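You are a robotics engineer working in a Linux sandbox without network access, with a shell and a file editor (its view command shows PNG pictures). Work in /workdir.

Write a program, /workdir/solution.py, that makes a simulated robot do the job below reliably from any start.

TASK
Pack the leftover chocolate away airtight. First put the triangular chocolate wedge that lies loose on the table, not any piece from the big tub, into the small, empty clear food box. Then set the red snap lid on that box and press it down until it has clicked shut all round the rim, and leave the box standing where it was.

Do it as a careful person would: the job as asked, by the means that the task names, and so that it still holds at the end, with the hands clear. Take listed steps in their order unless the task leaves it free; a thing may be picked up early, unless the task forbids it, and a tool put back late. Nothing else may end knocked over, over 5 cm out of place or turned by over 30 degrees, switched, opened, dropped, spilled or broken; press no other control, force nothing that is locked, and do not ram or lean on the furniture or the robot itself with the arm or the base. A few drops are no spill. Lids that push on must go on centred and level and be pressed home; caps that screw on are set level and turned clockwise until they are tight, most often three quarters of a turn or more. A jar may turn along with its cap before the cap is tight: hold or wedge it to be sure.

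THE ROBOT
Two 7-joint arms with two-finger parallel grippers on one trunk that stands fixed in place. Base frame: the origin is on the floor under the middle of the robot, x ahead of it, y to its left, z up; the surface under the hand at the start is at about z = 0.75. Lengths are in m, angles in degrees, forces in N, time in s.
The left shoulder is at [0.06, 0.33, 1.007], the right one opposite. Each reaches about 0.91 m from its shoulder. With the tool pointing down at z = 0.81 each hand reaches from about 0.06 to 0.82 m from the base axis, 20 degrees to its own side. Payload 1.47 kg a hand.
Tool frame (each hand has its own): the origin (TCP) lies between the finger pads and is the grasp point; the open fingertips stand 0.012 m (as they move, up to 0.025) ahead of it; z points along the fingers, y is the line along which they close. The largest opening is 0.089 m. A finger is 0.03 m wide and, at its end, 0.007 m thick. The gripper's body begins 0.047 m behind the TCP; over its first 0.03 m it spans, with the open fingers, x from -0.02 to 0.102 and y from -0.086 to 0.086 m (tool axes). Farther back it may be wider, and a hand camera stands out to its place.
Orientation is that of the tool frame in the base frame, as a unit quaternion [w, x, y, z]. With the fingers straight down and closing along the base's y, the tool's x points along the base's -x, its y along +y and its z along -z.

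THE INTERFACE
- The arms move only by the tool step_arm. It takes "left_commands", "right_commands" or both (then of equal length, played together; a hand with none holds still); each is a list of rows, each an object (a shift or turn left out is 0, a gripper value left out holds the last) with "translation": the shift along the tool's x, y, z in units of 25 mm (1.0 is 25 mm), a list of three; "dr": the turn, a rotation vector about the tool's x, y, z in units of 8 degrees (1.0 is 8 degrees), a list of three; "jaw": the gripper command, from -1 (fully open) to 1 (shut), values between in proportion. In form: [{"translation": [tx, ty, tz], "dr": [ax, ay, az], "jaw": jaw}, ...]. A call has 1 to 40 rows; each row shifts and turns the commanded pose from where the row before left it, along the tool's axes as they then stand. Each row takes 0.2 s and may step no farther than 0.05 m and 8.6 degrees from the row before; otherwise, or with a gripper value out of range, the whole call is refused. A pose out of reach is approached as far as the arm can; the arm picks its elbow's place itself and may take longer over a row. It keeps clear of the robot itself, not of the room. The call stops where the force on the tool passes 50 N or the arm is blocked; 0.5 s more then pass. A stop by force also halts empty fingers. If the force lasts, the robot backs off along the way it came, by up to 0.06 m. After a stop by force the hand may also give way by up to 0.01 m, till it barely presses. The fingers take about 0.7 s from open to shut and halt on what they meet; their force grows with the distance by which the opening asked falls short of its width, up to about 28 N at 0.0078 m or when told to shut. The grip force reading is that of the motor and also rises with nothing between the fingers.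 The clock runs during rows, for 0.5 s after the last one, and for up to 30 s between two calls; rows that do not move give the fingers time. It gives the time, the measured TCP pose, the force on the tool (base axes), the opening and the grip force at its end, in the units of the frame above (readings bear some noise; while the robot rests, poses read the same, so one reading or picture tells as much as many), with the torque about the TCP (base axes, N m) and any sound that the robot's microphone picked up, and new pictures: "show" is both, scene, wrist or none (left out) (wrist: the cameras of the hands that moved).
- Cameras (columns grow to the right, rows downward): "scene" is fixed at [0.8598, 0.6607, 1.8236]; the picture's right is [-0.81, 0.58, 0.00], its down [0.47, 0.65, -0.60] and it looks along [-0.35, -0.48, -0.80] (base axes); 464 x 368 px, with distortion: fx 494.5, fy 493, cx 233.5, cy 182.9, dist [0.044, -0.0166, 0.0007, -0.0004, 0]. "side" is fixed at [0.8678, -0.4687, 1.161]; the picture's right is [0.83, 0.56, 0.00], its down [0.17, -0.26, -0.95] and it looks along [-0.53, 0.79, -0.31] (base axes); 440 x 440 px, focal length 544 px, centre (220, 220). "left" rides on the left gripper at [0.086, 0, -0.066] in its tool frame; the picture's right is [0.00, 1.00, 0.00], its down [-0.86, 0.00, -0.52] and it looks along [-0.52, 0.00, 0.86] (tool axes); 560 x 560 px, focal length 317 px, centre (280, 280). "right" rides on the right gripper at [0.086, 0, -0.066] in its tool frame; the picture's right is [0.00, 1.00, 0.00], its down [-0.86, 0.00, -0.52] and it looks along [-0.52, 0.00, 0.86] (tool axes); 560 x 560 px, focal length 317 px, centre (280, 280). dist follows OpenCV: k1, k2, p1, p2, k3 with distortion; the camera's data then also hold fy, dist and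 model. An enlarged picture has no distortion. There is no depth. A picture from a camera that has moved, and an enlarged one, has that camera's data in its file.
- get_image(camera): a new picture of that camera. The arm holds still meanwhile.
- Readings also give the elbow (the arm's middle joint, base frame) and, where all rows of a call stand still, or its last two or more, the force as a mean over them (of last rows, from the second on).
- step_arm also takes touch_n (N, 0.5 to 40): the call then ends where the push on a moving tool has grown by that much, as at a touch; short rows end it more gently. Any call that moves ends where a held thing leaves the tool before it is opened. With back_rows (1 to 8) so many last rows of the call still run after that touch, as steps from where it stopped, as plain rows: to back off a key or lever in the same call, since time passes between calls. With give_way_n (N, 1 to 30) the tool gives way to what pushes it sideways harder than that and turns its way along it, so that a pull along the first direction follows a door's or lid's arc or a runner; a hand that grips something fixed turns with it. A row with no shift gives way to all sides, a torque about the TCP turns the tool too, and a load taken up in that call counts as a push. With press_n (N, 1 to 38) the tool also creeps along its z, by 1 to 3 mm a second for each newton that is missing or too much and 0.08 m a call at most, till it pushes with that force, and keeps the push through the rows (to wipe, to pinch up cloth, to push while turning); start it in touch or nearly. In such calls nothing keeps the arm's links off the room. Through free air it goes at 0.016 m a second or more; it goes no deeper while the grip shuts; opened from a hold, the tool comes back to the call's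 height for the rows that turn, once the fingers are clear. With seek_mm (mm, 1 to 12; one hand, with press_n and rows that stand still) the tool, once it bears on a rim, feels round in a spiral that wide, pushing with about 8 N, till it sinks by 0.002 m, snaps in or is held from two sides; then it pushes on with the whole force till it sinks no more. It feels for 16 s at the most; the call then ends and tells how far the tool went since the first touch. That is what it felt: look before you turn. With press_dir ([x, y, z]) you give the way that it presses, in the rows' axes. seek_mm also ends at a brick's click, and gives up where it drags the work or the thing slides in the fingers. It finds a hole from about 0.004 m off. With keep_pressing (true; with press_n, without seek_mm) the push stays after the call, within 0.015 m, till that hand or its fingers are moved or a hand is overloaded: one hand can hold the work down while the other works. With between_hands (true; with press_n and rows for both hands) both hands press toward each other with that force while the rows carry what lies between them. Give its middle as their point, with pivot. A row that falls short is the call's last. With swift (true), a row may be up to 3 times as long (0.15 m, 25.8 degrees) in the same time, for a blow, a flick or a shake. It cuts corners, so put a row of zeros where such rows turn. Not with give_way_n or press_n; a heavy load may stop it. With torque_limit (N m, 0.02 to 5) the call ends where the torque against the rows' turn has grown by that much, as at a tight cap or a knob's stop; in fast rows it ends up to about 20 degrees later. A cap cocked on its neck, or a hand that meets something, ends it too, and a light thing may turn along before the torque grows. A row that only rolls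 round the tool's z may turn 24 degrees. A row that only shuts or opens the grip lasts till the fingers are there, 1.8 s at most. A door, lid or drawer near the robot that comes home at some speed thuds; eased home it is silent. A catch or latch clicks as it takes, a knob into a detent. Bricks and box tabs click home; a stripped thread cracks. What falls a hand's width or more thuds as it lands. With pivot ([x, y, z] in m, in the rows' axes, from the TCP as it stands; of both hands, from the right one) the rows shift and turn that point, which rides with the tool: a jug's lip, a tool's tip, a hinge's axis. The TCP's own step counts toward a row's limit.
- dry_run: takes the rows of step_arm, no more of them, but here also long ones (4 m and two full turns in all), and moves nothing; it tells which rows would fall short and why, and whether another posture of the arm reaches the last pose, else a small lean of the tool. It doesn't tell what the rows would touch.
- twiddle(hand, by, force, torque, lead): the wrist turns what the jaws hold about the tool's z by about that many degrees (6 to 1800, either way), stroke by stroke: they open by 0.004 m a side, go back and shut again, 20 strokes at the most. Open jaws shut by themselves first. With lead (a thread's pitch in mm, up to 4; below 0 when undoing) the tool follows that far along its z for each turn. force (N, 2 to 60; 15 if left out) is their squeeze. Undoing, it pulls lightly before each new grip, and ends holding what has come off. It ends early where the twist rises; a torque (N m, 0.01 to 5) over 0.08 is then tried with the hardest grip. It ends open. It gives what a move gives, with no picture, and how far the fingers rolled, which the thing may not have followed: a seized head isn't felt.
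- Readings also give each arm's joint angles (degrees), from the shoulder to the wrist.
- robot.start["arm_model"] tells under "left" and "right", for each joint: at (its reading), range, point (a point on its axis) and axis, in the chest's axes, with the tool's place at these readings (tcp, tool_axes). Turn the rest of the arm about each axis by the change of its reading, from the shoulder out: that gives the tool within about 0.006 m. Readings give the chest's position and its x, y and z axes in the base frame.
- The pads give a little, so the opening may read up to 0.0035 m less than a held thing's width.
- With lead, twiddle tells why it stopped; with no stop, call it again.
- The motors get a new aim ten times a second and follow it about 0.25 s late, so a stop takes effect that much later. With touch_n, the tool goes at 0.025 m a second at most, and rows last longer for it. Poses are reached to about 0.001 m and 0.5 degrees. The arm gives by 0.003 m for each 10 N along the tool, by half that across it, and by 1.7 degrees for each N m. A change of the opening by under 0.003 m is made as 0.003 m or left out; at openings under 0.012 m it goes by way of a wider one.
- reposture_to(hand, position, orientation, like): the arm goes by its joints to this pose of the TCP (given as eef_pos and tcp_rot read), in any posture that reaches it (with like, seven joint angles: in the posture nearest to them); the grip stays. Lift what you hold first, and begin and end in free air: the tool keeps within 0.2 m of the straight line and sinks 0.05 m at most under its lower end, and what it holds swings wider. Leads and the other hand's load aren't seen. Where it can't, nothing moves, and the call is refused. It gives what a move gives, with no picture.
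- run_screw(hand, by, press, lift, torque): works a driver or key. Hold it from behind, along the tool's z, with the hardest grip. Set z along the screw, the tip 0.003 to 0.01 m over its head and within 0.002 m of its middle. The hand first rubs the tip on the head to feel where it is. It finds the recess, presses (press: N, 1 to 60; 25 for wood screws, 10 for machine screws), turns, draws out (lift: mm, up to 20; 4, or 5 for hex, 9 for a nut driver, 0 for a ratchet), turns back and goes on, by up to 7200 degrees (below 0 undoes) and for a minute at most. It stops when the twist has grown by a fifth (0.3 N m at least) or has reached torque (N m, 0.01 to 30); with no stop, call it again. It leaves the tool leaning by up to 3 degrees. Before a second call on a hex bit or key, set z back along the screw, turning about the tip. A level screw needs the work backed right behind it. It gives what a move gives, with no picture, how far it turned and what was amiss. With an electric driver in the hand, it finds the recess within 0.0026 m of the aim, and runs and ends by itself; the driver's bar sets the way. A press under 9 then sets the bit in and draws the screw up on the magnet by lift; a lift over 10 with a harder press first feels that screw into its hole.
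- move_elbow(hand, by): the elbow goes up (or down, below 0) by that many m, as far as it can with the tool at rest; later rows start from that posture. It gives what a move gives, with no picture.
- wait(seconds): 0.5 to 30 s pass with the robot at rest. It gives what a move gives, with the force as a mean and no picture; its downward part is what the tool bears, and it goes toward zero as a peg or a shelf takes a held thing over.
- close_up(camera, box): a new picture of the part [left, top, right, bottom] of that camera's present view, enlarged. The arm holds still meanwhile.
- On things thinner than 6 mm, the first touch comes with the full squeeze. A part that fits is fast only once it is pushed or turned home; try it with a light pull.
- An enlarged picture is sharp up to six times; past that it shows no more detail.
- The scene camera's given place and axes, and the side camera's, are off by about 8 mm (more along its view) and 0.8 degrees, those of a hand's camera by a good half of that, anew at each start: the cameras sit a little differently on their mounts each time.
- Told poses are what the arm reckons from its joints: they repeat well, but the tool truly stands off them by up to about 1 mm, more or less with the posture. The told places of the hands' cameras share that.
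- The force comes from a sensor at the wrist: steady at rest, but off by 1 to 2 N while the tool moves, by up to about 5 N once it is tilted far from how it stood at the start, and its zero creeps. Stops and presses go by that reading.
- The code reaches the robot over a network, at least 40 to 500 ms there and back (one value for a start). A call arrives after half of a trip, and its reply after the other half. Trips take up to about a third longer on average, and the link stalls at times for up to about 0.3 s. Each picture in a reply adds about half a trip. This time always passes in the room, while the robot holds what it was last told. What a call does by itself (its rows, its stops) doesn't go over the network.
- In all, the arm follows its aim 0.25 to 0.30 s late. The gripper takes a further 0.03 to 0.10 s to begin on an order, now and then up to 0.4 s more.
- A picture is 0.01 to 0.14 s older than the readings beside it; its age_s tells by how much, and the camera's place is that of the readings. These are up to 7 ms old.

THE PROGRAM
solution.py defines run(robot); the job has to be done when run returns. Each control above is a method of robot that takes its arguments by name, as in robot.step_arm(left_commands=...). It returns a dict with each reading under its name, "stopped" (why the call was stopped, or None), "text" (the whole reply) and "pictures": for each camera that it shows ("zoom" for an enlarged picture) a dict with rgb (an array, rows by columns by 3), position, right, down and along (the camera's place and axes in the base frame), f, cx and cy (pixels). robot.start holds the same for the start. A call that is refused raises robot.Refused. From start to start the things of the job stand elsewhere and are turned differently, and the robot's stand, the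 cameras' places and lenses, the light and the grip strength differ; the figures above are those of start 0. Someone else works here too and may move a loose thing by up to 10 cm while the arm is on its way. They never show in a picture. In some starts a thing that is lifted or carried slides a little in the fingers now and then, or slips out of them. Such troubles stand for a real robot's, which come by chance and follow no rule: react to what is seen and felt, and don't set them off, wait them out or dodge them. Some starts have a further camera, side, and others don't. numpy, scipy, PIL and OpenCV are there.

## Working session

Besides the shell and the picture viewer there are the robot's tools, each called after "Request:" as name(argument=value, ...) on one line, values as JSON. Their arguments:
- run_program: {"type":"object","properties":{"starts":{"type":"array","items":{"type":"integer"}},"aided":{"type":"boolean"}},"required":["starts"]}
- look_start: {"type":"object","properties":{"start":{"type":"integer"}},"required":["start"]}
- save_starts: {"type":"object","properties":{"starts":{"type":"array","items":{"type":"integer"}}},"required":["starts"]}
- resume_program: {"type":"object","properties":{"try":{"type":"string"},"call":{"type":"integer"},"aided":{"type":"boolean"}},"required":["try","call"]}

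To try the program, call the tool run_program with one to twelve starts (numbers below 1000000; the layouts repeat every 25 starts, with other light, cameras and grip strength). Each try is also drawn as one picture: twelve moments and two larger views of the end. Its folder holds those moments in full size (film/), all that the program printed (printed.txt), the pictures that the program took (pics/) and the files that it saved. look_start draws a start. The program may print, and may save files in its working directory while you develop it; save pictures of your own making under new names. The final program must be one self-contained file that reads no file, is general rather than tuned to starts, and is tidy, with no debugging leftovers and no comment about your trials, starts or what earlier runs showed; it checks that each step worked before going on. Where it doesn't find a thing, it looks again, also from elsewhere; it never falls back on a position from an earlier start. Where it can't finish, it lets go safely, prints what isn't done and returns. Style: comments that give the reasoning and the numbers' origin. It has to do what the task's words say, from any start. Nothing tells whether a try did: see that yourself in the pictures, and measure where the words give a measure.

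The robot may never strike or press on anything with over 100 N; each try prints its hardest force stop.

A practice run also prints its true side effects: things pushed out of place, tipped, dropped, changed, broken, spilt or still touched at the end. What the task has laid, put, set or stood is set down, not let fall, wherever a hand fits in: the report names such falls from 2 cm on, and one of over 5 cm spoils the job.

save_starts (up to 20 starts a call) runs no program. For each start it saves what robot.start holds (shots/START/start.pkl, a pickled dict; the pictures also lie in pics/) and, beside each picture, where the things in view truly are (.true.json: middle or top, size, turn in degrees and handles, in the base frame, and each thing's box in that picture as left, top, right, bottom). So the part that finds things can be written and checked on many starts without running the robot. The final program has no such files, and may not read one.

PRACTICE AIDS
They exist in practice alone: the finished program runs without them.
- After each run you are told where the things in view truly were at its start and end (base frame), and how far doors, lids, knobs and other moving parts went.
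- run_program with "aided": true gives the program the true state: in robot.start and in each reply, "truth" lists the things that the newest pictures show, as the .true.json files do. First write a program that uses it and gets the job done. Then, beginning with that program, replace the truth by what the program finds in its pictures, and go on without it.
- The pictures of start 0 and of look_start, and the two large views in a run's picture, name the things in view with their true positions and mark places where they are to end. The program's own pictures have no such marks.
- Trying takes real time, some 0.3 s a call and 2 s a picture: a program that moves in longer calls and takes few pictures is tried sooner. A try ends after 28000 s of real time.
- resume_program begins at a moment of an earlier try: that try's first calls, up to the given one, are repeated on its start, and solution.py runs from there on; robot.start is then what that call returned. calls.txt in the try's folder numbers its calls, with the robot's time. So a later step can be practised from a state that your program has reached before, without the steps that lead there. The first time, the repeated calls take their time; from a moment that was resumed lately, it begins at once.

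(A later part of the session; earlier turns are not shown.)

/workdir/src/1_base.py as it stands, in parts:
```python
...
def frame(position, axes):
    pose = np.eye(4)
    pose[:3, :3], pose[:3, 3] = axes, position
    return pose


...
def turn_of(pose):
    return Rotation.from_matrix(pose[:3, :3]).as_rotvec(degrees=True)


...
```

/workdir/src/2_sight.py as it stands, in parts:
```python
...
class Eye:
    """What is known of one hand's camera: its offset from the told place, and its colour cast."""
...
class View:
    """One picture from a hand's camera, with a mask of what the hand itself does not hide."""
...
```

```bash
cd /workdir && cat dev/lib.py && cat dev/mk.sh && cat solution.py | tail -80 && cat dev/tv.py
```

```text
import numpy as np, cv2, pickle, json
from scipy.spatial.transform import Rotation as Rot

def quat2R(q): return Rot.from_quat([q[1],q[2],q[3],q[0]]).as_matrix()
def R2quat(R):
    x,y,z,w=Rot.from_matrix(R).as_quat(); return [float(w),float(x),float(y),float(z)]
def Rz(a): return Rot.from_euler('z',a,degrees=True).as_matrix()
def Rx(a): return Rot.from_euler('x',a,degrees=True).as_matrix()
def Ry(a): return Rot.from_euler('y',a,degrees=True).as_matrix()
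DOWN=np.diag([-1.,1,-1])
def down(yaw): return Rz(yaw)@DOWN
class Bot:
    def __init__(s,robot):
        s.r=robot; s.last=robot.start; s.n=0; s.truth={}
        s.upd(robot.start)
        if "arm_model" in robot.start: s.arm={h:Arm(robot.start,h) for h in ("left","right")}
    def upd(s,o):
        s.last={**s.last,**o}
        for t in (o.get('truth') or []) if isinstance(o.get('truth'),list) else (o.get('truth') or {}).get('things',[]): s.truth[t['name']]=t
        return o
    def pos(s,h): return np.array(s.last[h+'_eef_pos'])
    def R(s,h): return quat2R(s.last[h+'_tcp_rot'])
    def F(s,h): return np.array(s.last[h+'_wrist_force'])
    def w(s,h): return s.last[h+'_gripper_width']
    def rows(s,h,p,R,step=0.04,turn=8,jaw=None,n=None,p0=None,R0=None):
        p0=s.pos(h) if p0 is None else p0; R0=s.R(h) if R0 is None else R0
        p=np.array(p,float); R=R0 if R is None else R
        rv=Rot.from_matrix(R0.T@R).as_rotvec()
        n=n or max(1,int(np.ceil(np.linalg.norm(p-p0)/step)),int(np.ceil(np.degrees(np.linalg.norm(rv))/turn)))
        out=[];Rk=R0
        for k in range(n):
            row={'translation':(Rk.T@(p-p0)/n/0.025).tolist(),'dr':(np.degrees(rv)/n/8).tolist()}
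            if jaw is not None: row['jaw']=float(jaw)
            out.append(row); Rk=Rk@Rot.from_rotvec(rv/n).as_matrix()
        return out
    def step(s,h,rows,**k):
        return s.upd(s.r.step_arm(**{h+'_commands':rows},**k))
    def move(s,h,p,R=None,step=0.04,turn=8,jaw=None,hold=0,**k):
        rows=s.rows(h,p,R,step,turn,jaw)+[{}]*hold
        rows=[r if r else {'translation':[0,0,0]} for r in rows]
        while len(rows)>40:
            o=s.step(h,rows[:40],**k); rows=rows[40:]
            if o['stopped']: return o
        return s.step(h,rows,**k)
    def grip(s,h,w):
        j=float(np.clip(1-2*w/0.089,-1,1))
        return s.step(h,[{'jaw':j}])
    def img(s,cam,name=None):
        o=s.upd(s.r.get_image(camera=cam)); p=o['pictures'][cam] if 'pictures' in o else o[cam]
        if name: s.save(p,name)
        return p
    def zoom(s,cam,box,name=None):
        o=s.upd(s.r.close_up(camera=cam,box=[int(b) for b in box])); p=o['pictures']['zoom']
        if name: s.save(p,name)
        return p
    def save(s,p,name):
        cv2.imwrite(name+'.png',p['rgb'][...,::-1])
        pickle.dump({**p,'truth':dict(s.truth),'last':{k:v for k,v in s.last.items() if k.startswith(('left_','right_'))}},open(name+'.pkl','wb'))
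    def say(s,h,tag=''):
        l=s.last
        print(tag,'t',l['t'],h,np.round(s.pos(h),4),np.round(Rot.from_matrix(s.R(h)@DOWN).as_rotvec(degrees=True),1),'F',l[h+'_wrist_force'],'T',l[h+'_torque'],'w',s.w(h),l[h+'_gripper_force'],'stop',(l['stopped'] or '')[:70])
def proj(p,X):
    d=np.asarray(X,float)-p['position']
    z=d@p['along']
    return np.stack([p['cx']+p['f']*(d@p['right'])/z,p['cy']+p.get('fy',p['f'])*(d@p['down'])/z],-1)

class Arm:
    def __init__(s,start,h):
        m=start['arm_model'][h]; s.h=h
        A=np.array(start['chest axes']).T; c=np.array(start['chest position'])
        s.q0=np.radians(m['at']); s.lim=np.radians(m['range'])
        s.pt=np.array(m['point'])@A.T+c; s.ax=np.array(m['axis'])@A.T
        s.ax/=np.linalg.norm(s.ax,axis=1)[:,None]
        s.tcp=A@np.array(m['tcp'])+c; s.Rt=Rot.from_matrix(A@np.array(m['tool_axes']).T).as_matrix()
        s.K=[np.array([[0,-a[2],a[1]],[a[2],0,-a[0]],[-a[1],a[0],0]]) for a in s.ax]
    def fk(s,q):
        R=np.eye(3);t=np.zeros(3);P=[];Ax=[]
        for K,a,p,d in zip(s.K,s.ax,s.pt,q-s.q0):
            P.append(R@p+t);Ax.append(R@a)
            r=np.eye(3)+np.sin(d)*K+(1-np.cos(d))*K@K
            t=t+R@(p-r@p);R=R@r
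        return R@s.tcp+t,R@s.Rt,np.array(P),np.array(Ax)
    def seed(s,p,R):
        d=np.array(p)-0.25*R[:,2]-s.pt[0]; az=np.arctan2(d[1],d[0])
        best=None
        for j7 in np.radians(np.arange(-170,171,20)):
            q=np.array([az*np.sign(s.ax[0][2]),0.4,0,1.9,0,1.5,j7])
            e=np.trace(s.fk(q)[1].T@R)
            if best is None or e>best[0]: best=(e,q)
        return best[1]
    def ik(s,p,R,q=None,it=40):
        q=s.seed(p,R) if q is None else q.copy()
        for _ in range(it):
            x,Rx_,P,Ax=s.fk(q)
            e=np.r_[p-x,0.3*Rot.from_matrix(R@Rx_.T).as_rotvec()]
            J=np.r_[np.cross(Ax,x-P).T,0.3*Ax.T]
            J=np.r_[J,[[0,0,0.02,0,0,0,0]]]; e7=np.r_[e,-0.02*q[2]]
            dq=np.linalg.solve(J.T@J+1e-4*np.eye(7),J.T@e7)
            dq*=min(1,0.3/max(1e-9,np.abs(dq).max()))
            q=np.clip(q+dq,s.lim[:,0],s.lim[:,1])
            if np.abs(dq).max()<1e-4: break
        return q,np.linalg.norm(e)
def tiplen(w): return float(np.interp(w,[0,0.015,0.03,0.05,0.07,0.089],[0.0245,0.0253,0.0252,0.023,0.0187,0.0123]))
def repo(b,h,p,R):
    q,e=b.arm[h].ik(np.array(p,float),R)
    print('repo',h,np.round(np.degrees(q)),round(e,4))
    return b.upd(b.r.reposture_to(hand=h,position=[float(x) for x in p],orientation=R2quat(R),like=np.degrees(q).tolist()))
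def snd(o):
    for l in o['text'].split('\n'):
        if not l.startswith(('t:','left_','right_','chest','right joints','left joints','stopped in row')): print('   >',l[:200])
def brief(t): return (t['name'],t['centre'],t['yaw'],t['tilt'],t['foot_top_z'])
def zs(b,name,X,r=60,cam='side'):
    p=b.img(cam); uv=proj(p,X); H,W=p['rgb'].shape[:2]; u=np.clip(uv,r,[W-r,H-r]); b.zoom(cam,[u[0]-r,u[1]-r,u[0]+r,u[1]+r],name); print(name,[brief(b.truth[k]) for k in ('lid','food box')])
def up(b,h,z):
    for _ in range(3):
        p=b.pos(h)
        if abs(p[2]-z)<0.002: break
        snd(b.move(h,[p[0],p[1],z],b.R(h),step=0.01))
def presstest(b,h,R,pts,forces=(4,8,12,16,24)):
    for i,(dx,dy) in enumerate(pts):
        B=np.array(b.truth['food box']['centre']); byaw=b.truth['food box']['yaw']
        c=np.array([B[0],B[1],0.86])+Rz(byaw)@[dx,dy,0]
        b.move(h,c,R); b.move(h,c-[0,0,0.008],R)
        o=b.move(h,c-[0,0,0.04],R,step=0.001,touch_n=2); snd(o); z=[b.pos(h)[2]]
        for f in forces:
            o=b.step(h,[{'translation':[0,0,0]}]*6,press_n=f); z.append(b.pos(h)[2])
            if 'heard' in o['text']: print('at',f,o.get('heard'))
        up(b,h,0.86); b.img(h)
        print((dx,dy),np.round(z,4),brief(b.truth['lid'])[1:],brief(b.truth['food box'])[1:4])
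def pulltest(b,h):
    b.img(h); t=b.truth['lid']
    L=np.array(t['centre']); yaw=t['yaw']+90
    out=Rz(yaw)@np.array([-1.,0,0]); R=Rz(yaw)@down(-90); half=0.049
    g=np.array([L[0],L[1],L[2]+0.005+0.0252])+out*(half-0.007)
    b.move(h,g+[0,0,0.02],R,jaw=1-2*0.028/0.089)
    b.move(h,g+[0,0,0.006],R)
    b.move(h,g-[0,0,0.004],R,step=0.001,touch_n=2)
    snd(b.grip(h,0))
    snd(b.move(h,g+[0,0,0.007],R,step=0.002)); b.img(h); print('pull',b.F(h),brief(b.truth['lid'])[1:],brief(b.truth['food box'])[1:4])
    snd(b.move(h,g+[0,0,0.0005],R,step=0.002)); snd(b.grip(h,0.028)); up(b,h,0.86); b.grip(h,0); b.img(h)
    print('after',brief(b.truth['lid'])[1:],brief(b.truth['food box'])[1:4])
CAM=np.array([0.086,0,-0.066])
def campose(X,dist,yaw,lean):
    """tool pose whose camera looks at X from dist, lean degrees off the vertical (31.2: tool upright)"""
    R=down(yaw)@Ry(31.2-lean)
    along=R@np.array([-0.518,0,0.855])
    return np.array(X)-dist*along-R@CAM,R
#!/bin/bash
cd /workdir; cat dev/lib.py "$@" > solution.py
        return R@s.tcp+t,R@s.Rt,np.array(P),np.array(Ax)
    def seed(s,p,R):
        d=np.array(p)-0.25*R[:,2]-s.pt[0]; az=np.arctan2(d[1],d[0])
        best=None
        for j7 in np.radians(np.arange(-170,171,20)):
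            q=np.array([az*np.sign(s.ax[0][2]),0.4,0,1.9,0,1.5,j7])
            e=np.trace(s.fk(q)[1].T@R)
            if best is None or e>best[0]: best=(e,q)
        return best[1]
    def ik(s,p,R,q=None,it=40):
        q=s.seed(p,R) if q is None else q.copy()
        for _ in range(it):
            x,Rx_,P,Ax=s.fk(q)
            e=np.r_[p-x,0.3*Rot.from_matrix(R@Rx_.T).as_rotvec()]
            J=np.r_[np.cross(Ax,x-P).T,0.3*Ax.T]
            J=np.r_[J,[[0,0,0.02,0,0,0,0]]]; e7=np.r_[e,-0.02*q[2]]
            dq=np.linalg.solve(J.T@J+1e-4*np.eye(7),J.T@e7)
            dq*=min(1,0.3/max(1e-9,np.abs(dq).max()))
            q=np.clip(q+dq,s.lim[:,0],s.lim[:,1])
            if np.abs(dq).max()<1e-4: break
        return q,np.linalg.norm(e)
def tiplen(w): return float(np.interp(w,[0,0.015,0.03,0.05,0.07,0.089],[0.0245,0.0253,0.0252,0.023,0.0187,0.0123]))
def repo(b,h,p,R):
    q,e=b.arm[h].ik(np.array(p,float),R)
    print('repo',h,np.round(np.degrees(q)),round(e,4))
    return b.upd(b.r.reposture_to(hand=h,position=[float(x) for x in p],orientation=R2quat(R),like=np.degrees(q).tolist()))
def snd(o):
    for l in o['text'].split('\n'):
        if not l.startswith(('t:','left_','right_','chest','right joints','left joints','stopped in row')): print('   >',l[:200])
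def brief(t): return (t['name'],t['centre'],t['yaw'],t['tilt'],t['foot_top_z'])
def zs(b,name,X,r=60,cam='side'):
    p=b.img(cam); uv=proj(p,X); H,W=p['rgb'].shape[:2]; u=np.clip(uv,r,[W-r,H-r]); b.zoom(cam,[u[0]-r,u[1]-r,u[0]+r,u[1]+r],name); print(name,[brief(b.truth[k]) for k in ('lid','food box')])
def up(b,h,z):
    for _ in range(3):
        p=b.pos(h)
        if abs(p[2]-z)<0.002: break
        snd(b.move(h,[p[0],p[1],z],b.R(h),step=0.01))
def presstest(b,h,R,pts,forces=(4,8,12,16,24)):
    for i,(dx,dy) in enumerate(pts):
        B=np.array(b.truth['food box']['centre']); byaw=b.truth['food box']['yaw']
        c=np.array([B[0],B[1],0.86])+Rz(byaw)@[dx,dy,0]
        b.move(h,c,R); b.move(h,c-[0,0,0.008],R)
        o=b.move(h,c-[0,0,0.04],R,step=0.001,touch_n=2); snd(o); z=[b.pos(h)[2]]
        for f in forces:
            o=b.step(h,[{'translation':[0,0,0]}]*6,press_n=f); z.append(b.pos(h)[2])
            if 'heard' in o['text']: print('at',f,o.get('heard'))
        up(b,h,0.86); b.img(h)
        print((dx,dy),np.round(z,4),brief(b.truth['lid'])[1:],brief(b.truth['food box'])[1:4])
def pulltest(b,h):
    b.img(h); t=b.truth['lid']
    L=np.array(t['centre']); yaw=t['yaw']+90
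    out=Rz(yaw)@np.array([-1.,0,0]); R=Rz(yaw)@down(-90); half=0.049
    g=np.array([L[0],L[1],L[2]+0.005+0.0252])+out*(half-0.007)
    b.move(h,g+[0,0,0.02],R,jaw=1-2*0.028/0.089)
    b.move(h,g+[0,0,0.006],R)
    b.move(h,g-[0,0,0.004],R,step=0.001,touch_n=2)
    snd(b.grip(h,0))
    snd(b.move(h,g+[0,0,0.007],R,step=0.002)); b.img(h); print('pull',b.F(h),brief(b.truth['lid'])[1:],brief(b.truth['food box'])[1:4])
    snd(b.move(h,g+[0,0,0.0005],R,step=0.002)); snd(b.grip(h,0.028)); up(b,h,0.86); b.grip(h,0); b.img(h)
    print('after',brief(b.truth['lid'])[1:],brief(b.truth['food box'])[1:4])
CAM=np.array([0.086,0,-0.066])
def campose(X,dist,yaw,lean):
    """tool pose whose camera looks at X from dist, lean degrees off the vertical (31.2: tool upright)"""
    R=down(yaw)@Ry(31.2-lean)
    along=R@np.array([-0.518,0,0.855])
    return np.array(X)-dist*along-R@CAM,R
def run(robot):
    b=Bot(robot)
    V={'left':[((0.46,0.36),0.48,180,8),((0.60,0.2),0.42,180,5)],'right':[((0.46,-0.1),0.48,180,8),((0.60,0.02),0.42,180,5)]}
    P={'left':[0.35,0.5,1.05],'right':[0.35,-0.5,1.05]}
    def rp(h,p,R):
        q,e=b.arm[h].ik(np.array(p,float),R)
        b.upd(b.r.reposture_to(hand=h,position=[float(x) for x in p],orientation=R2quat(R),like=np.degrees(q).tolist()))
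    rp('right',P['right'],down(180))
    for h in ('left','right'):
        for i,(X,d,yaw,lean) in enumerate(V[h]):
            p,R=campose([*X,0.75],d,yaw,lean)
            if i==0: rp(h,p,R)
            b.move(h,p,R,hold=1); b.img(h,f'{h}{i}')
        if h=='left': b.move(h,P[h],down(180))
import sys,glob,pickle,time
exec(open('src/1_base.py').read()+open('src/2_sight.py').read())
NAME={BOX:'food box',LID:'lid',WEDGE:'chocolate wedge'}
def draw(view,thing,pose,im,col=(0,255,0),mount=None):
    rel=inv(view.camera if mount is None else view.told@mount)@pose
    P,N=outline(thing.parts,lambda part:view.pixels(carried(rel,part)),0.003)
    for q in view.pixels(carried(rel,P)): cv2.circle(im,tuple(np.round(q).astype(int)),1,col,-1)
if __name__=='__main__':
  for f in sorted(sum((glob.glob(a) for a in sys.argv[1:]),[])):
    p=pickle.load(open(f,'rb')); eye=Eye(); v=View(eye,p,0.089); out=f[9:24]; im=p['rgb'][...,::-1].copy()
    for th in (BOX,LID,WEDGE):
        t=p['truth'].get(NAME[th]); t0=time.time()
        c=candidates(v,th,th.rests[:1],TABLE,v.camera[:2,3],0.4)
        S=[fit([v],th,g,FREE if th is LID else STANDING,0.01) for g in c]
        tr=np.array(t['centre'][:2]) if t else np.array([9,9.])
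        uv=v.project([*tr,TABLE+th.top]); vis=(uv>25).all() and uv[0]<535 and uv[1]<340
        good=[s for s in S if norm(s.pose[:2,3]-tr)<0.025]; bad=[s for s in S if norm(s.pose[:2,3]-tr)>=0.025]
        key=lambda s:(convincing(s),s.seen>0.6,s.support*s.seen**.5*(s.colour>.5))
        g=max(good,key=key,default=None); b=max(bad,key=key,default=None)
        fm=lambda s:f'{s.seen:.2f} {s.support:.2f} {s.colour:.2f}' if s else '--------------'
        out+=f' | {th.name[0]}{"v" if vis else " "} '+fm(g)+('+' if g and convincing(g) else '!' if vis else ' ')+(f' [{b.support:.2f} {b.colour:.2f}]' if b else '')+('FALSE' if b and convincing(b) else '')+(f' e{1000*norm(g.pose[:2,3]-tr):2.0f}' if g else '    ')
        for s in S:
            if s is g or convincing(s): draw(v,th,s.pose,im,(0,255,0) if convincing(s) else (0,0,255),s.mount)
    im[v.free==0]//=2
    cv2.imwrite('/tmp/v_'+f[9:24].replace('/','_').replace('.','')+'.png',im)
    print(out,flush=True)
```

View /workdir/start0/pics/000_scene.png

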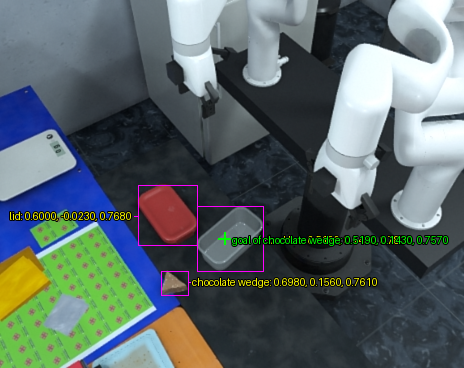

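```bash
cd /workdir && for f in e5 e6 e9 e11 e13 e14 e15; do echo "--- $f"; cat dev/$f.py; done; python - <<'E'
import pickle,json
s=pickle.load(open('shots/0/start.pkl','rb'))
print(s.keys()); print(s['arm_model']['left'])
import glob
print(glob.glob('shots/0/*')+glob.glob('shots/0/*/*'))
E
```

```text
--- e5
def run(robot):
    b=Bot(robot); T=b.truth; h='right'
    def lid():
        b.img('right'); t=b.truth['lid']; return t
    def snd(o):
        for l in o['text'].split('\n'):
            if not l.startswith(('t:','left_','right_','chest','right joints')): print('   >',l)
        if 0: print('    keys',[ (k,o[k]) for k in o if not k.startswith(('left_','right_','chest','right joints')) and k not in('text','t','truth','pictures','stopped')])
    def zs(name):
        p=b.img('side'); uv=proj(p,B+[0,0,0.02]); u=np.clip(uv,80,360); b.zoom('side',[u[0]-80,u[1]-80,u[0]+80,u[1]+80],name); print(name,b.truth['lid'],b.truth['food box'])
    repo(b,'left',[0.35,0.5,1.05],down(180))
    for attempt in range(4):
        t=lid(); L=np.array(t['centre']); yaw=t['yaw']+90
        B=np.array(b.truth['food box']['centre']); byaw=b.truth['food box']['yaw']
        out=Rz(yaw)@np.array([-1.,0,0]); R=Rz(yaw)@down(-90); half=0.049
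        w0=0.028
        g=np.array([L[0],L[1],0.7735+0.0252])+out*(half-0.007)
        repo(b,h,g+[0,0,0.1],R)
        b.grip(h,w0)
        b.move(h,g+[0,0,0.006],R)
        b.move(h,g-[0,0,0.004],R,step=0.001,touch_n=2)
        b.grip(h,0); b.say(h,'shut')
        o=b.move(h,g+[0,0,0.09],R,step=0.015); b.say(h,'lift'); snd(o)
        if b.w(h)>0.005: break
        b.move(h,g+[0,0,0.09],R)
    t=lid(); print(t)
    off=b.R(h).T@(np.array(t['centre'])-b.pos(h))
    d=(byaw-t['yaw']+90)%180-90
    R2=Rz(d)@R
    tgt=np.array([B[0],B[1],0.811+0.0085+0.02])-R2@off
    b.move(h,tgt+[0,0,0.03],R2,step=0.02)
    b.move(h,tgt,R2,step=0.01); zs('p0'); b.img('right','w0')
    for k in range(5):
        o=b.move(h,tgt-[0,0,0.035],R2,step=0.001,touch_n=2 if k<2 else 4); b.say(h,'down'); snd(o)
        o=b.upd(robot.wait(seconds=0.5)); b.say(h,'wait'); snd(o); zs('p%d'%(k+1))
        if k==0: break
    b.grip(h,w0); b.move(h,b.pos(h)+[0,0,0.03],R2,step=0.01); zs('rel')
    b.grip(h,0)
    c=np.array([B[0],B[1],0.86])
    b.move(h,c,R2)
    o=b.move(h,c-[0,0,0.04],R2,step=0.001,touch_n=2); b.say(h,'touch'); snd(o)
    for k in range(8):
        o=b.move(h,c-[0,0,0.05],R2,step=0.001,touch_n=6); b.say(h,'press'); snd(o)
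    b.move(h,c+[0,0,0.05],R2); zs('end'); b.img('right','w1')
--- e6
def run(robot):
    b=Bot(robot); h='right'
    def snd(o):
        for l in o['text'].split('\n'):
            if not l.startswith(('t:','left_','right_','chest','right joints')): print('   >',l)
        k=[ (k,o[k]) for k in o if not k.startswith(('left_','right_','chest','right joints')) and k not in('text','t','truth','pictures','stopped')]
        if k: print('    keys',k)
    b.img('side')
    B=np.array(b.truth['food box']['centre']); byaw=b.truth['food box']['yaw']
    def zs(name):
        p=b.img('side'); uv=proj(p,B+[0,0,0.02]); u=np.clip(uv,80,360); b.zoom('side',[u[0]-60,u[1]-60,u[0]+60,u[1]+60],name); print(name,b.truth['lid'],b.truth['food box'])
    R2=b.R(h)
    for i,(dx,dy) in enumerate([(0,0),(0.05,0),(-0.05,0)]):
        c=np.array([B[0],B[1],0.85])+Rz(byaw)@[dx,dy,0]
        b.move(h,c,R2)
        o=b.move(h,c-[0,0,0.04],R2,step=0.001,touch_n=2); b.say(h,'touch'); snd(o)
        for f in (5,10,15,20,25,30,38):
            o=b.step(h,[{'translation':[0,0,0]}]*8,press_n=f); b.say(h,'press %d'%f); snd(o)
        o=b.move(h,c-[0,0,0.04],R2,step=0.001,touch_n=2); b.say(h,'touch'); snd(o)
        b.move(h,c,R2)
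        o=b.move(h,c-[0,0,0.04],R2,step=0.001,touch_n=2); b.say(h,'touch'); snd(o)
        b.move(h,c+[0,0,0.02],R2); zs('e%d'%i)
--- e9
def run(robot):
    b=Bot(robot); h='right'
    b.img('side'); R=b.R(h); print(brief(b.truth['lid']))
    if b.w(h)>0.005:
        snd(b.move(h,b.pos(h)+[0,0,0.002],R)); snd(b.grip(h,0.028)); snd(b.move(h,b.pos(h)+[0,0,0.02],R)); snd(b.grip(h,0))
    b.img('side'); print(brief(b.truth['lid']))
    for i,(dx,dy) in enumerate([(0,0),(0,-0.041),(0,0.041),(0.062,0),(-0.062,0),(0.05,0.04),(-0.05,-0.04),(0.05,-0.04),(-0.05,0.04),(0,0)]):
        B=np.array(b.truth['food box']['centre']); byaw=b.truth['food box']['yaw']
        c=np.array([B[0],B[1],0.85])+Rz(byaw)@[dx,dy,0]
        b.move(h,c,R)
        o=b.move(h,c-[0,0,0.04],R,step=0.001,touch_n=2); snd(o); z=[b.pos(h)[2]]
        for f in (8,16,24):
            o=b.step(h,[{'translation':[0,0,0]}]*6,press_n=f); snd(o); z.append(b.pos(h)[2])
        snd(b.move(h,c,R)); b.img(h)
        print((dx,dy),np.round(z,4),brief(b.truth['lid'])[1:],brief(b.truth['food box'])[1:4])
    zs(b,'a',B+[0,0,0.02])
--- e11
def run(robot):
    b=Bot(robot); h='right'
    b.img('side'); R=b.R(h); p0=b.pos(h)+[-0.0008,0,0]
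    B0=np.array(b.truth['food box']['centre']); byaw=b.truth['food box']['yaw']
    Z=[{'translation':[0,0,0]}]*3
    def rel():
        b.img(h); L=b.truth['lid']; B=b.truth['food box']
        return 'rel',np.round(1000*Rz(-byaw)@(np.array(L['centre'])-B['centre']),1).tolist(),'tilt',L['tilt'],B['tilt'],'yaw',L['yaw'],B['yaw'],'box',B['centre'][:2]
    def go(p,step=0.002):
        o=b.step(h,b.rows(h,p,R,step=step)+Z); snd(o)
    # backlash with the skirt 6 mm over the rim
    go(p0-[0,0,0.026])
    for d in ([0,0.005],[0,-0.005],[0,0.005],[0,0],[0.005,0],[-0.005,0],[0.005,0],[0,0]):
        go(p0-[0,0,0.026]+Rz(byaw)@[d[0],d[1],0],0.001); print('play',d,b.F(h),*rel())
    go(p0,0.004)
    for d in ([0,0.002],[0,-0.002],[0,0.003],[0,-0.003],[0.002,0],[-0.002,0],[0.003,0],[0,0.004],[0.005,0]):
        b.img(h); off=np.array(b.truth['food box']['centre'])-b.truth['lid']['centre']; off[2]=0
        p=b.pos(h)+off+Rz(byaw)@[d[0],d[1],0]; p[2]=p0[2]
        go(p); print('--',d,*rel())
        for dz in (0.017,0.020,0.022,0.024,0.027):
            go(p-[0,0,dz],0.002); print('   ',dz,b.F(h),b.last[h+'_torque'],*rel())
            if b.F(h)[2]>1.5: break
        go(p,0.004)
--- e13
def run(robot):
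    b=Bot(robot); h='right'
    b.img('side'); R=b.R(h); p0=b.pos(h)
    byaw=b.truth['food box']['yaw']
    def rel():
        b.img(h); L=b.truth['lid']; B=b.truth['food box']
        return 'rel',np.round(1000*Rz(-byaw)@(np.array(L['centre'])-B['centre']),1).tolist(),'tilt',L['tilt'],B['tilt'],'yaw',L['yaw'],B['yaw'],'box',B['centre'][:2]
    C=np.zeros(3)
    def go(d,step=0.001):
        nonlocal C
        d=np.array(d,float); n=max(1,int(np.ceil(np.linalg.norm(d-C)/step)))
        o=b.step(h,[{'translation':(R.T@(d-C)/n/0.025).tolist()}]*n); C=d; snd(o)
        return np.round(1000*(b.pos(h)-p0-C),1), np.round(Rot.from_matrix(b.R(h)@R.T).as_rotvec(degrees=True),1)
    for d in ([0,0.005],[0,-0.005],[0,0.0054],[0,-0.0054],[0,0],[0.005,0],[-0.005,0],[0.0054,0],[-0.0054,0],[0,0]):
        print('play',d,*go(Rz(byaw)@[d[0],d[1],0]),*rel())
    go([0,0,0.03],0.003)
    for k in range(10): print(*go([0,0,0.03+0.001*k]))
    for k in range(6): print(*go([0.01*(k%2),0,0.04],0.01))
    for k in range(4): print(*go([0.01,0,0.04],0.01))
    for k in range(6): print(*go([0.01,0.0003*k,0.04],0.01))
--- e14
def run(robot):
    b=Bot(robot); T=dict(b.truth); h='left'
    repo(b,'right',[0.35,-0.5,1.05],down(180))
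    for name,z,d in (('food box',0.8,0.22),('chocolate wedge',0.765,0.19)):
        X=np.array(T[name]['centre']); X[2]=z
        for i,(yaw,lean) in enumerate(((180,0),(90,0),(180,40),(100,45),(-110,45),(40,31))):
            p,R=campose(X,d,yaw,lean)
            repo(b,h,p+[0,0,0.05],R); b.move(h,p,R)
            b.img(h,name[:4]+str(i))
            r=140 if name=='food box' else 80
            b.zoom(h,[280-r,280-r,280+r,280+r],name[:4]+str(i)+'z')
            b.move(h,p+[0,0,0.05],R)
    repo(b,h,[0.35,0.5,1.05],down(180)); h='right'
    X=np.array(T['lid']['centre'])
    for i,(yaw,lean) in enumerate(((180,0),(-90,0),(180,40),(-90,45),(110,55),(-140,60))):
        p,R=campose(X,0.22,yaw,lean)
        repo(b,h,p+[0,0,0.05],R); b.move(h,p,R)
        b.img(h,'lid'+str(i)); r=140
        b.zoom(h,[280-r,280-r,280+r,280+r],'lid'+str(i)+'z')
        b.move(h,p+[0,0,0.05],R)
--- e15
def look(b,h,X,d,yaw,lean,name,r=None):
    p,R=campose(X,d,yaw,lean)
    q,e=b.arm[h].ik(p,R)
    if e>0.002 or p[2]<0.85: print('skip',name,p); return
    try: repo(b,h,p+[0,0,0.04],R)
    except b.r.Refused as x: print(name,x); return
    b.move(h,p,R,hold=2)
    if r: b.zoom(h,[280-r,280-r,280+r,280+r],name)
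    else: b.img(h,name)
    b.move(h,p+[0,0,0.04],R)
def run(robot):
    b=Bot(robot); T=dict(b.truth)
    for h,o in (('left','right'),('right','left')):
        repo(b,o,[0.35,-0.5 if o=='right' else 0.5,1.05],down(180))
        for name,z in (('food box',0.8),('lid',0.77),('chocolate wedge',0.765)):
            if name[0]=='c' and h=='right': continue
            X=np.array(T[name]['centre']); X[2]=z
            for i,(d,yaw,lean) in enumerate(((0.2,180,5),(0.36,180,15),(0.2,100,40),(0.34,-100,40),(0.22,-100,25),(0.3,110,20))):
                look(b,h,X,d,yaw,lean,f'{h}_{name[:3]}{i}',int(min(280,317*(0.06 if name[0]=='c' else 0.115)/d)))
dict_keys(['stopped', 'text', 't', 'left_eef_pos', 'left_tcp_rot', 'left_wrist_force', 'left_torque', 'left_gripper_width', 'left_gripper_force', 'left_joint angles', 'left_elbow', 'right_eef_pos', 'right_tcp_rot', 'right_wrist_force', 'right_torque', 'right_gripper_width', 'right_gripper_force', 'right_joint angles', 'right_elbow', 'chest position', 'chest axes', 'pictures', 'arm_model'])
{'at': [-59.48, -35.91, 42.36, 120.86, 23.47, 87.51, 155.86], 'range': [[-175.0, 175.0], [-116.0, 118.0], [-175.0, 175.0], [-3.0, 181.0], [-175.0, 175.0], [-95.0, 178.0], [-175.0, 175.0]], 'point': [[0.06, 0.33, 0.0], [0.06, 0.33, 0.0], [-0.0273, 0.182, 0.2373], [0.0192, 0.1911, 0.2601], [0.3468, 0.3041, 0.3163], [0.3468, 0.3041, 0.3163], [0.4163, 0.3349, 0.2193]], 'axis': [[0.0, 0.0, -1.0], [-0.8614, 0.5079, 0.0], [0.2979, 0.5052, -0.81], [-0.3594, 0.8454, 0.3952], [-0.9119, -0.408, 0.0435], [-0.4085, 0.9128, -0.003], [-0.0011, 0.0027, 1.0]], 'slides': [False, False, False, False, False, False, False], 'tcp': [0.4165, 0.3345, 0.0695], 'tool_axes': [[-1.0, 0.0005, -0.0011], [0.0005, 1.0, -0.0027], [0.0011, -0.0027, -1.0]]}
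['shots/0/start.pkl', 'shots/0/pics', 'shots/0/pics/000_scene.png', 'shots/0/pics/000_left.json', 'shots/0/pics/000_left.png', 'shots/0/pics/000_side.true.json', 'shots/0/pics/000_scene.json', 'shots/0/pics/000_scene.true.json', 'shots/0/pics/000_right.true.json', 'shots/0/pics/000_right.png', 'shots/0/pics/000_left.true.json', 'shots/0/pics/000_side.json', 'shots/0/pics/000_right.json', 'shots/0/pics/000_side.png']
```

```bash
cd /workdir && cat dev/summ.py; python - <<'E'
import json,glob,numpy as np
for s in range(25):
    T={}
    for f in glob.glob(f'shots/{s}/pics/*.true.json'):
        d=json.load(open(f))
        for t in (d if isinstance(d,list) else d.get('things',[])): T[t['name']]=t
    o=f'{s:2d}'
    for k in ('lid','food box','chocolate wedge'):
        t=T.get(k)
        if t:
            c=np.array(t['centre']); o+=f" | {c[0]:.3f} {c[1]:6.3f} yaw{t['yaw']:7.1f} L{np.hypot(c[0]-.06,c[1]-.33):.2f} R{np.hypot(c[0]-.06,c[1]+.33):.2f}"
    print(o, [k for k in T if k not in ('lid','food box','chocolate wedge')])
print(json.load(open('shots/0/pics/000_scene.true.json')))
E
```

```text
import pickle, json, glob, numpy as np, cv2
for s in range(40):
    d=pickle.load(open(f'shots/{s}/start.pkl','rb'))
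    T={}
    for f in glob.glob(f'shots/{s}/pics/*.true.json'):
        for t in json.load(open(f))['things']: T[t['name']]=t
    print(s, 'L',d['left_eef_pos'],'R',d['right_eef_pos'], list(d.get('pictures',d).keys()) if 'pictures' in d else [k for k in ('scene','side','left','right') if k in d])
    for n,t in T.items(): print('    ',n,t['centre'],t['size'],t['yaw'],t['tilt'],t['foot_top_z'])
 0 | 0.600 -0.023 yaw  -90.0 L0.65 R0.62 | 0.519  0.143 yaw -170.0 L0.50 R0.66 | 0.698  0.156 yaw   20.0 L0.66 R0.80 []
 1 | 0.600 -0.104 yaw  -90.0 L0.69 R0.59 | 0.594  0.235 yaw  159.0 L0.54 R0.78 | 0.627  0.454 yaw  -30.0 L0.58 R0.97 []
 2 | 0.687 -0.200 yaw  -90.0 L0.82 R0.64 | 0.699  0.049 yaw  118.0 L0.70 R0.74 | 0.568  0.103 yaw  140.0 L0.56 R0.67 []
 3 | 0.544 -0.200 yaw  -90.0 L0.72 R0.50 | 0.707 -0.056 yaw  -82.0 L0.75 R0.70 | 0.715  0.282 yaw  116.0 L0.66 R0.90 []
 4 | 0.600 -0.086 yaw  -90.0 L0.68 R0.59 | 0.517  0.192 yaw  -81.0 L0.48 R0.69 | 0.661  0.259 yaw  143.0 L0.61 R0.84 []
 5 | 0.600 -0.037 yaw  -90.0 L0.65 R0.61 | 0.516  0.154 yaw -151.0 L0.49 R0.66 | 0.697  0.175 yaw  101.0 L0.66 R0.81 []
 6 | 0.550 -0.174 yaw  -90.0 L0.70 R0.51 | 0.553  0.087 yaw  171.0 L0.55 R0.65 | 0.665  0.241 yaw  172.0 L0.61 R0.83 []
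 7 | 0.495 -0.200 yaw  -90.0 L0.69 R0.45 | 0.524  0.045 yaw   93.0 L0.54 R0.60 | 0.677  0.218 yaw   -1.0 L0.63 R0.83 []
 8 | 0.650 -0.098 yaw  -90.0 L0.73 R0.63 | 0.734  0.251 yaw  -82.0 L0.68 R0.89 | 0.525  0.477 yaw  -11.0 L0.49 R0.93 []
 9 | 0.650 -0.159 yaw  -90.0 L0.77 R0.61 | 0.609  0.161 yaw  -89.0 L0.57 R0.74 | 0.541  0.339 yaw -146.0 L0.48 R0.82 []
10 | 0.600 -0.011 yaw  -90.0 L0.64 R0.63 | 0.639  0.188 yaw -109.0 L0.60 R0.78 | 0.627  0.391 yaw  103.0 L0.57 R0.92 []
11 | 0.641 -0.150 yaw  -90.0 L0.75 R0.61 | 0.655  0.255 yaw   50.0 L0.60 R0.83 | 0.506  0.294 yaw -120.0 L0.45 R0.77 []
12 | 0.550 -0.140 yaw  -90.0 L0.68 R0.53 | 0.451  0.043 yaw   92.0 L0.49 R0.54 | 0.603  0.267 yaw -103.0 L0.55 R0.81 []
13 | 0.550 -0.129 yaw  -90.0 L0.67 R0.53 | 0.460  0.285 yaw   11.0 L0.40 R0.73 | 0.448  0.032 yaw  -97.0 L0.49 R0.53 []
14 | 0.532 -0.200 yaw  -90.0 L0.71 R0.49 | 0.491  0.033 yaw -104.0 L0.52 R0.56 | 0.631  0.071 yaw -144.0 L0.63 R0.70 []
15 | 0.600 -0.037 yaw  -90.0 L0.65 R0.61 | 0.532  0.214 yaw -176.0 L0.49 R0.72 | 0.551  0.316 yaw -168.0 L0.49 R0.81 []
16 | 0.650 -0.102 yaw  -90.0 L0.73 R0.63 | 0.667  0.127 yaw -163.0 L0.64 R0.76 | 0.765  0.420 yaw  -65.0 L0.71 R1.03 []
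17 | 0.600 -0.023 yaw  -90.0 L0.65 R0.62 | 0.624  0.203 yaw -168.0 L0.58 R0.78 | 0.656  0.554 yaw -143.0 L0.64 R1.07 []
18 | 0.537 -0.200 yaw  -90.0 L0.71 R0.49 | 0.677  0.092 yaw  100.0 L0.66 R0.75 | 0.556 -0.022 yaw   44.0 L0.61 R0.58 []
19 | 0.600 -0.232 yaw  -90.0 L0.78 R0.55 | 0.549  0.100 yaw -136.0 L0.54 R0.65 | 0.573  0.284 yaw   80.0 L0.52 R0.80 []
20 | 0.550 -0.134 yaw  -90.0 L0.67 R0.53 | 0.506  0.120 yaw   54.0 L0.49 R0.63 | 0.662  0.242 yaw  -85.0 L0.61 R0.83 []
21 | 0.600 -0.097 yaw  -90.0 L0.69 R0.59 | 0.571  0.185 yaw  120.0 L0.53 R0.73 | 0.620  0.355 yaw -177.0 L0.56 R0.88 []
22 | 0.650 -0.096 yaw  -90.0 L0.73 R0.63 | 0.623  0.161 yaw  158.0 L0.59 R0.75 | 0.600  0.327 yaw  153.0 L0.54 R0.85 []
23 | 0.427 -0.200 yaw  -90.0 L0.64 R0.39 | 0.531  0.038 yaw  -11.0 L0.55 R0.60 | 0.605  0.293 yaw  144.0 L0.55 R0.83 []
24 | 0.650 -0.093 yaw  -90.0 L0.73 R0.64 | 0.586  0.129 yaw -148.0 L0.56 R0.70 | 0.713  0.294 yaw -175.0 L0.65 R0.90 []
{'time_s': 0.0, 'things': [{'name': 'chocolate wedge', 'centre': [0.698, 0.156, 0.761], 'size': [0.053, 0.068, 0.023], 'yaw': 20.0, 'tilt': 0, 'foot_top_z': [0.75, 0.773], 'box': [161, 271, 188, 295]}, {'name': 'food box', 'centre': [0.519, 0.143, 0.78], 'size': [0.162, 0.09, 0.061], 'yaw': -170.0, 'tilt': 0, 'foot_top_z': [0.75, 0.811], 'box': [197, 206, 263, 271]}, {'name': 'lid', 'centre': [0.6, -0.023, 0.768], 'size': [0.17, 0.098, 0.017], 'yaw': -90.0, 'tilt': 0, 'foot_top_z': [0.76, 0.777], 'box': [138, 185, 197, 245]}]}
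```

```bash
cd /workdir && export OMP_NUM_THREADS=1 OPENBLAS_NUM_THREADS=1; python - <<'E'
import glob,pickle
exec(open('src/1_base.py').read()+open('src/2_sight.py').read())
np.set_printoptions(precision=2,suppress=True)
for d in ('022_start12','022_start20'):
  for f in sorted(glob.glob(f'runs/{d}/*_foo*.pkl')):
    p=pickle.load(open(f,'rb')); h=f.split('/')[-1].split('_')[0]
    v=View(Eye(),p,0.089); l=p['last']; q=l[h+'_tcp_rot']
    T=frame(l[h+'_eef_pos'],Rotation.from_quat(q[1:]+q[:1]).as_matrix())
    print(f[5:],'base',1000*(v.tool[:3,3]-T[:3,3]),'tool',1000*(inv(T)@v.tool)[:3,3],turn_of(inv(T)@v.tool))
E
```

```text
022_start12/left_foo0.pkl base [ 0.54  0.12 -5.77] tool [-2.03 -0.14  5.43] [ 0.07  0.07 -0.05]
022_start12/left_foo1.pkl base [-0.33 -0.02 -5.38] tool [-1.82  0.04  5.07] [-0.05  0.08 -0.11]
022_start12/left_foo2.pkl base [-0.85  2.7  -4.86] tool [-2.03  0.38  5.23] [ 0.    0.04 -0.05]
022_start12/left_foo3.pkl base [-0.31 -2.93 -4.93] tool [-2.14  0.2   5.33] [-0.14  0.06 -0.06]
022_start12/left_foo4.pkl base [-0.03 -1.41 -5.38] tool [-2.    0.19  5.19] [ 0.01  0.02 -0.07]
022_start12/left_foo5.pkl base [-0.43  0.63 -5.44] tool [-1.79  0.18  5.19] [ 0.08  0.09 -0.03]
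022_start12/right_foo0.pkl base [ 0.93 -0.77  0.34] tool [0.98 0.77 0.11] [ 0.1   0.05 -0.1 ]
022_start12/right_foo1.pkl base [ 0.99 -0.53 -0.32] tool [0.86 0.53 0.58] [ 0.03  0.03 -0.04]
022_start12/right_foo2.pkl base [ 0.25 -1.21 -0.53] tool [ 1.3  -0.03  0.34] [0.07 0.11 0.  ]
022_start12/right_foo4.pkl base [ 0.6  -0.   -0.18] tool [0.08 0.59 0.19] [-0.07  0.09 -0.1 ]
022_start12/right_foo5.pkl base [ 0.71 -1.32 -0.64] tool [ 1.33 -0.22  0.92] [ 0.13  0.03 -0.04]
022_start20/left_foo0.pkl base [0.5 0.2 0.4] tool [ 0.63 -0.21 -0.14] [-0.09  0.09 -0.03]
022_start20/left_foo1.pkl base [0.24 0.33 0.18] tool [ 0.27 -0.33 -0.1 ] [-0.05  0.01 -0.12]
022_start20/left_foo2.pkl base [ 0.12 -0.12  0.05] tool [ 0.13 -0.09 -0.07] [0.02 0.15 0.  ]
022_start20/left_foo3.pkl base [0.16 0.77 0.19] tool [ 0.75  0.03 -0.31] [0.04 0.02 0.06]
022_start20/left_foo4.pkl base [0.13 0.78 0.03] tool [ 0.79 -0.01  0.05] [-0.05  0.13 -0.06]
022_start20/left_foo5.pkl base [ 0.17 -0.06  0.3 ] tool [ 0.17 -0.14 -0.27] [0.02 0.04 0.05]
022_start20/right_foo0.pkl base [-0.28 -0.44 -0.31] tool [-0.39  0.44  0.15] [-0.03  0.1  -0.02]
022_start20/right_foo1.pkl base [-0.31 -0.81 -0.34] tool [-0.39  0.81  0.24] [-0.02  0.07 -0.09]
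022_start20/right_foo2.pkl base [-0.72 -0.97 -0.73] tool [0.94 0.88 0.59] [ 0.08  0.15 -0.06]
022_start20/right_foo4.pkl base [-0.52 -0.22 -0.47] tool [-0.35 -0.47  0.43] [ 0.    0.01 -0.13]
022_start20/right_foo5.pkl base [-0.28 -1.08 -0.57] tool [0.79 0.63 0.74] [ 0.04  0.11 -0.01]
```

```bash
cd /workdir && export OMP_NUM_THREADS=1 OPENBLAS_NUM_THREADS=1; python - <<'E'
import glob,pickle
exec(open('src/1_base.py').read()+open('src/2_sight.py').read())
np.set_printoptions(precision=2,suppress=True)
for s in list(range(0,40,2)):
    l=pickle.load(open(f'shots/{s}/start.pkl','rb')); o=f'{s:2d}'
    for h in ('left','right'):
        p=l['pictures'][h]; v=View(Eye(),p,0.089); q=l[h+'_tcp_rot']
        T=frame(l[h+'_eef_pos'],Rotation.from_quat(q[1:]+q[:1]).as_matrix())
        o+=f" | {1000*(inv(T)@v.tool)[:3,3]} {turn_of(inv(T)@v.tool)} f{p['f']:.1f}"
    print(o)
print(l['text'])
p=pickle.load(open('runs/022_start12/left_foo0.pkl','rb')); print({k:v for k,v in p.items() if k not in('rgb','truth')})
E
```

```text
 0 | [ 0.78  0.01 -0.42] [-0.08  0.1   0.01] f317.4 | [ 0.03 -0.61  0.54] [ 0.02  0.03 -0.05] f317.4
 2 | [0.76 0.   0.21] [-0.    0.26  0.  ] f317.4 | [0.16 0.1  0.6 ] [-0.08  0.25 -0.08] f317.4
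 4 | [ 0.49 -0.5  -0.12] [ 0.   -0.01  0.07] f317.4 | [-0.51  0.77  0.75] [-0.08  0.02  0.08] f317.4
 6 | [ 0.87 -0.19 -0.08] [-0.08  0.14  0.09] f317.4 | [-0.03 -0.56  0.49] [-0.03  0.06  0.06] f317.4
 8 | [0.51 0.39 0.01] [-0.1   0.01 -0.03] f317.4 | [ 0.71 -0.75  0.61] [-0.05  0.01 -0.  ] f317.4
10 | [ 0.56  0.01 -0.35] [-0.    0.08  0.09] f317.4 | [ 0.88 -0.91  0.58] [ 0.02 -0.02  0.06] f317.4
12 | [-1.75  0.14  5.43] [-0.01  0.06 -0.09] f317.4 | [-0.06 -0.44  0.35] [-0.02  0.04 -0.09] f317.4
14 | [0.61 0.19 0.04] [-0.12  0.09 -0.13] f317.4 | [1.34 0.39 0.75] [ 0.01  0.15 -0.07] f317.4
16 | [0.24 0.13 0.78] [-0.07  0.12  0.04] f317.4 | [-0.44 -0.35  0.77] [-0.09  0.05  0.04] f317.4
18 | [ 0.54 -0.04 -0.22] [-0.1   0.12 -0.1 ] f317.4 | [0.76 1.04 0.97] [-0.08  0.16 -0.03] f317.4
20 | [ 0.34 -0.09 -0.15] [-0.01  0.04 -0.05] f317.4 | [ 1.35 -0.6   0.86] [ 0.    0.04 -0.  ] f317.4
22 | [ 0.94  0.27 -0.02] [-0.01  0.12 -0.05] f317.4 | [ 0.83 -0.52  0.77] [-0.03  0.11 -0.02] f317.4
24 | [ 0.08 -0.1  -0.32] [ 0.02 -0.01 -0.01] f317.4 | [0.2  0.82 0.1 ] [-0.06  0.    0.01] f317.4
26 | [ 0.64  0.17 -0.25] [-0.05  0.04  0.06] f317.4 | [ 0.13 -0.87  0.14] [-0.06  0.03  0.02] f317.4
28 | [ 0.23 -0.15  0.13] [0.1  0.02 0.07] f317.4 | [0.61 0.98 0.81] [0.05 0.01 0.04] f317.4
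30 | [ 0.58  0.12 -0.13] [ 0.07 -0.02 -0.11] f317.4 | [ 0.01 -0.59  0.21] [ 0.04  0.01 -0.04] f317.4
32 | [ 0.74  0.16 -0.04] [0.02 0.04 0.02] f317.4 | [ 0.34 -1.21  0.46] [-0.05  0.04  0.03] f317.4
34 | [ 0.28 -0.32  0.1 ] [0.01 0.07 0.12] f317.4 | [1.13 0.25 0.33] [-0.01  0.02  0.09] f317.4
36 | [ 0.56  0.22 -0.02] [ 0.02  0.05 -0.06] f317.4 | [ 0.36 -0.81  0.64] [-0.06  0.07  0.01] f317.4
38 | [ 0.63  0.22 -0.07] [-0.11  0.02  0.07] f317.4 | [ 1.32 -0.4   0.36] [-0.09 -0.01  0.03] f317.4
t: 0.0
left_eef_pos: [0.3479, 0.3052, 1.117]
left_tcp_rot: [0.0, 0.0, 1.0, 0.0]
left_wrist_force: [0.0, 0.0, 0.0]
left_torque: [0.0, 0.0, 0.0]
left_gripper_width: 0.0888
left_gripper_force: 0.1
left_joint angles: [-54.9, -48.6, 33.7, 122.0, 25.0, 100.3, 153.6]
left_elbow: [-0.0261, 0.157, 1.2339]
right_eef_pos: [0.462, -0.0195, 1.0544]
right_tcp_rot: [-0.001, -0.001, 1.0, -0.001]
right_wrist_force: [0.0, 0.0, 0.0]
right_torque: [0.0, 0.0, 0.0]
right_gripper_width: 0.0888
right_gripper_force: 0.1
right_joint angles: [28.3, 5.8, 10.1, 95.7, -1.1, 78.7, -141.6]
right_elbow: [0.1269, -0.2841, 1.293]
chest position: [-0.0, 0.0001, 1.0071]
chest axes: [[1.0, -0.0002, 0.0], [0.0002, 1.0, 0.0], [0.0, 0.0, 1.0]]
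{'position': array([0.47, 0.04, 0.99]), 'right': array([ 0.01, -1.  ,  0.  ]), 'down': array([-1.  , -0.01,  0.09]), 'along': array([-0.09, -0.  , -1.  ]), 'f': 488.3, 'cx': 280.0, 'cy': 280.0, 'age_s': 0.027, 'last': {'left_eef_pos': [0.4195, 0.0429, 0.9025], 'left_tcp_rot': [0.001, 0.975, 0.003, 0.224], 'left_wrist_force': [0.6, 0.3, -0.3], 'left_torque': [-0.04, 0.06, -0.01], 'left_gripper_width': 0.0888, 'left_gripper_force': 0.1, 'left_joint angles': [43.9, -6.3, -1.0, 141.7, -36.5, 30.2, 72.8], 'left_elbow': [0.0748, 0.317, 1.3039], 'right_eef_pos': [0.3503, -0.5002, 1.0499], 'right_tcp_rot': [-0.001, 1.0, 0.001, 0.002], 'right_wrist_force': [0.0, 0.2, 0.0], 'right_torque': [-0.03, 0.0, 0.0], 'right_gripper_width': 0.0888, 'right_gripper_force': 0.0, 'right_joint angles': [-30.0, -28.0, -0.5, 129.7, 0.0, 78.1, -30.4], 'right_elbow': [-0.0191, -0.285, 1.2899], 'left_mean force': [0.86, 0.2, -0.85], 'right_mean force': [0.09, 0.33, 0.07]}}
```

```bash
cd /workdir && ls runs/023_start50 runs/024_start66 && python dev/tile.py view/a.png 2 560 runs/024_start66/left0.png runs/024_start66/left1.png runs/023_start56/left0.png runs/023_start56/left1.png; cat dev/tile.py
```

```text
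runs/023_start50:
calls.txt
film
film.png
left0.pkl
left0.png
left1.pkl
left1.png
pics
printed.txt
right0.pkl
right0.png
right1.pkl
right1.png
solution.py

runs/024_start66:
calls.txt
film
film.png
left0.pkl
left0.png
left1.pkl
left1.png
pics
printed.txt
right0.pkl
right0.png
right1.pkl
right1.png
solution.py
import cv2,numpy as np,sys
# tile.py out cols size files...
out,cols,size=sys.argv[1],int(sys.argv[2]),int(sys.argv[3])
ims=[]
for f in sys.argv[4:]:
    i=cv2.imread(f); k=size/max(i.shape[:2]); i=cv2.resize(i,None,fx=k,fy=k,interpolation=cv2.INTER_CUBIC if k>1 else cv2.INTER_AREA)
    c=np.zeros((size,size,3),np.uint8); c[:i.shape[0],:i.shape[1]]=i[:size,:size]
    c=(255*(c/255.)**0.75).astype(np.uint8)
    cv2.putText(c,'/'.join(f.split('/')[-2:])[-34:],(5,16),0,0.5,(0,255,255),1); ims.append(c)
while len(ims)%cols: ims.append(np.zeros_like(ims[0]))
cv2.imwrite(out,np.vstack([np.hstack(ims[i:i+cols]) for i in range(0,len(ims),cols)]))
```

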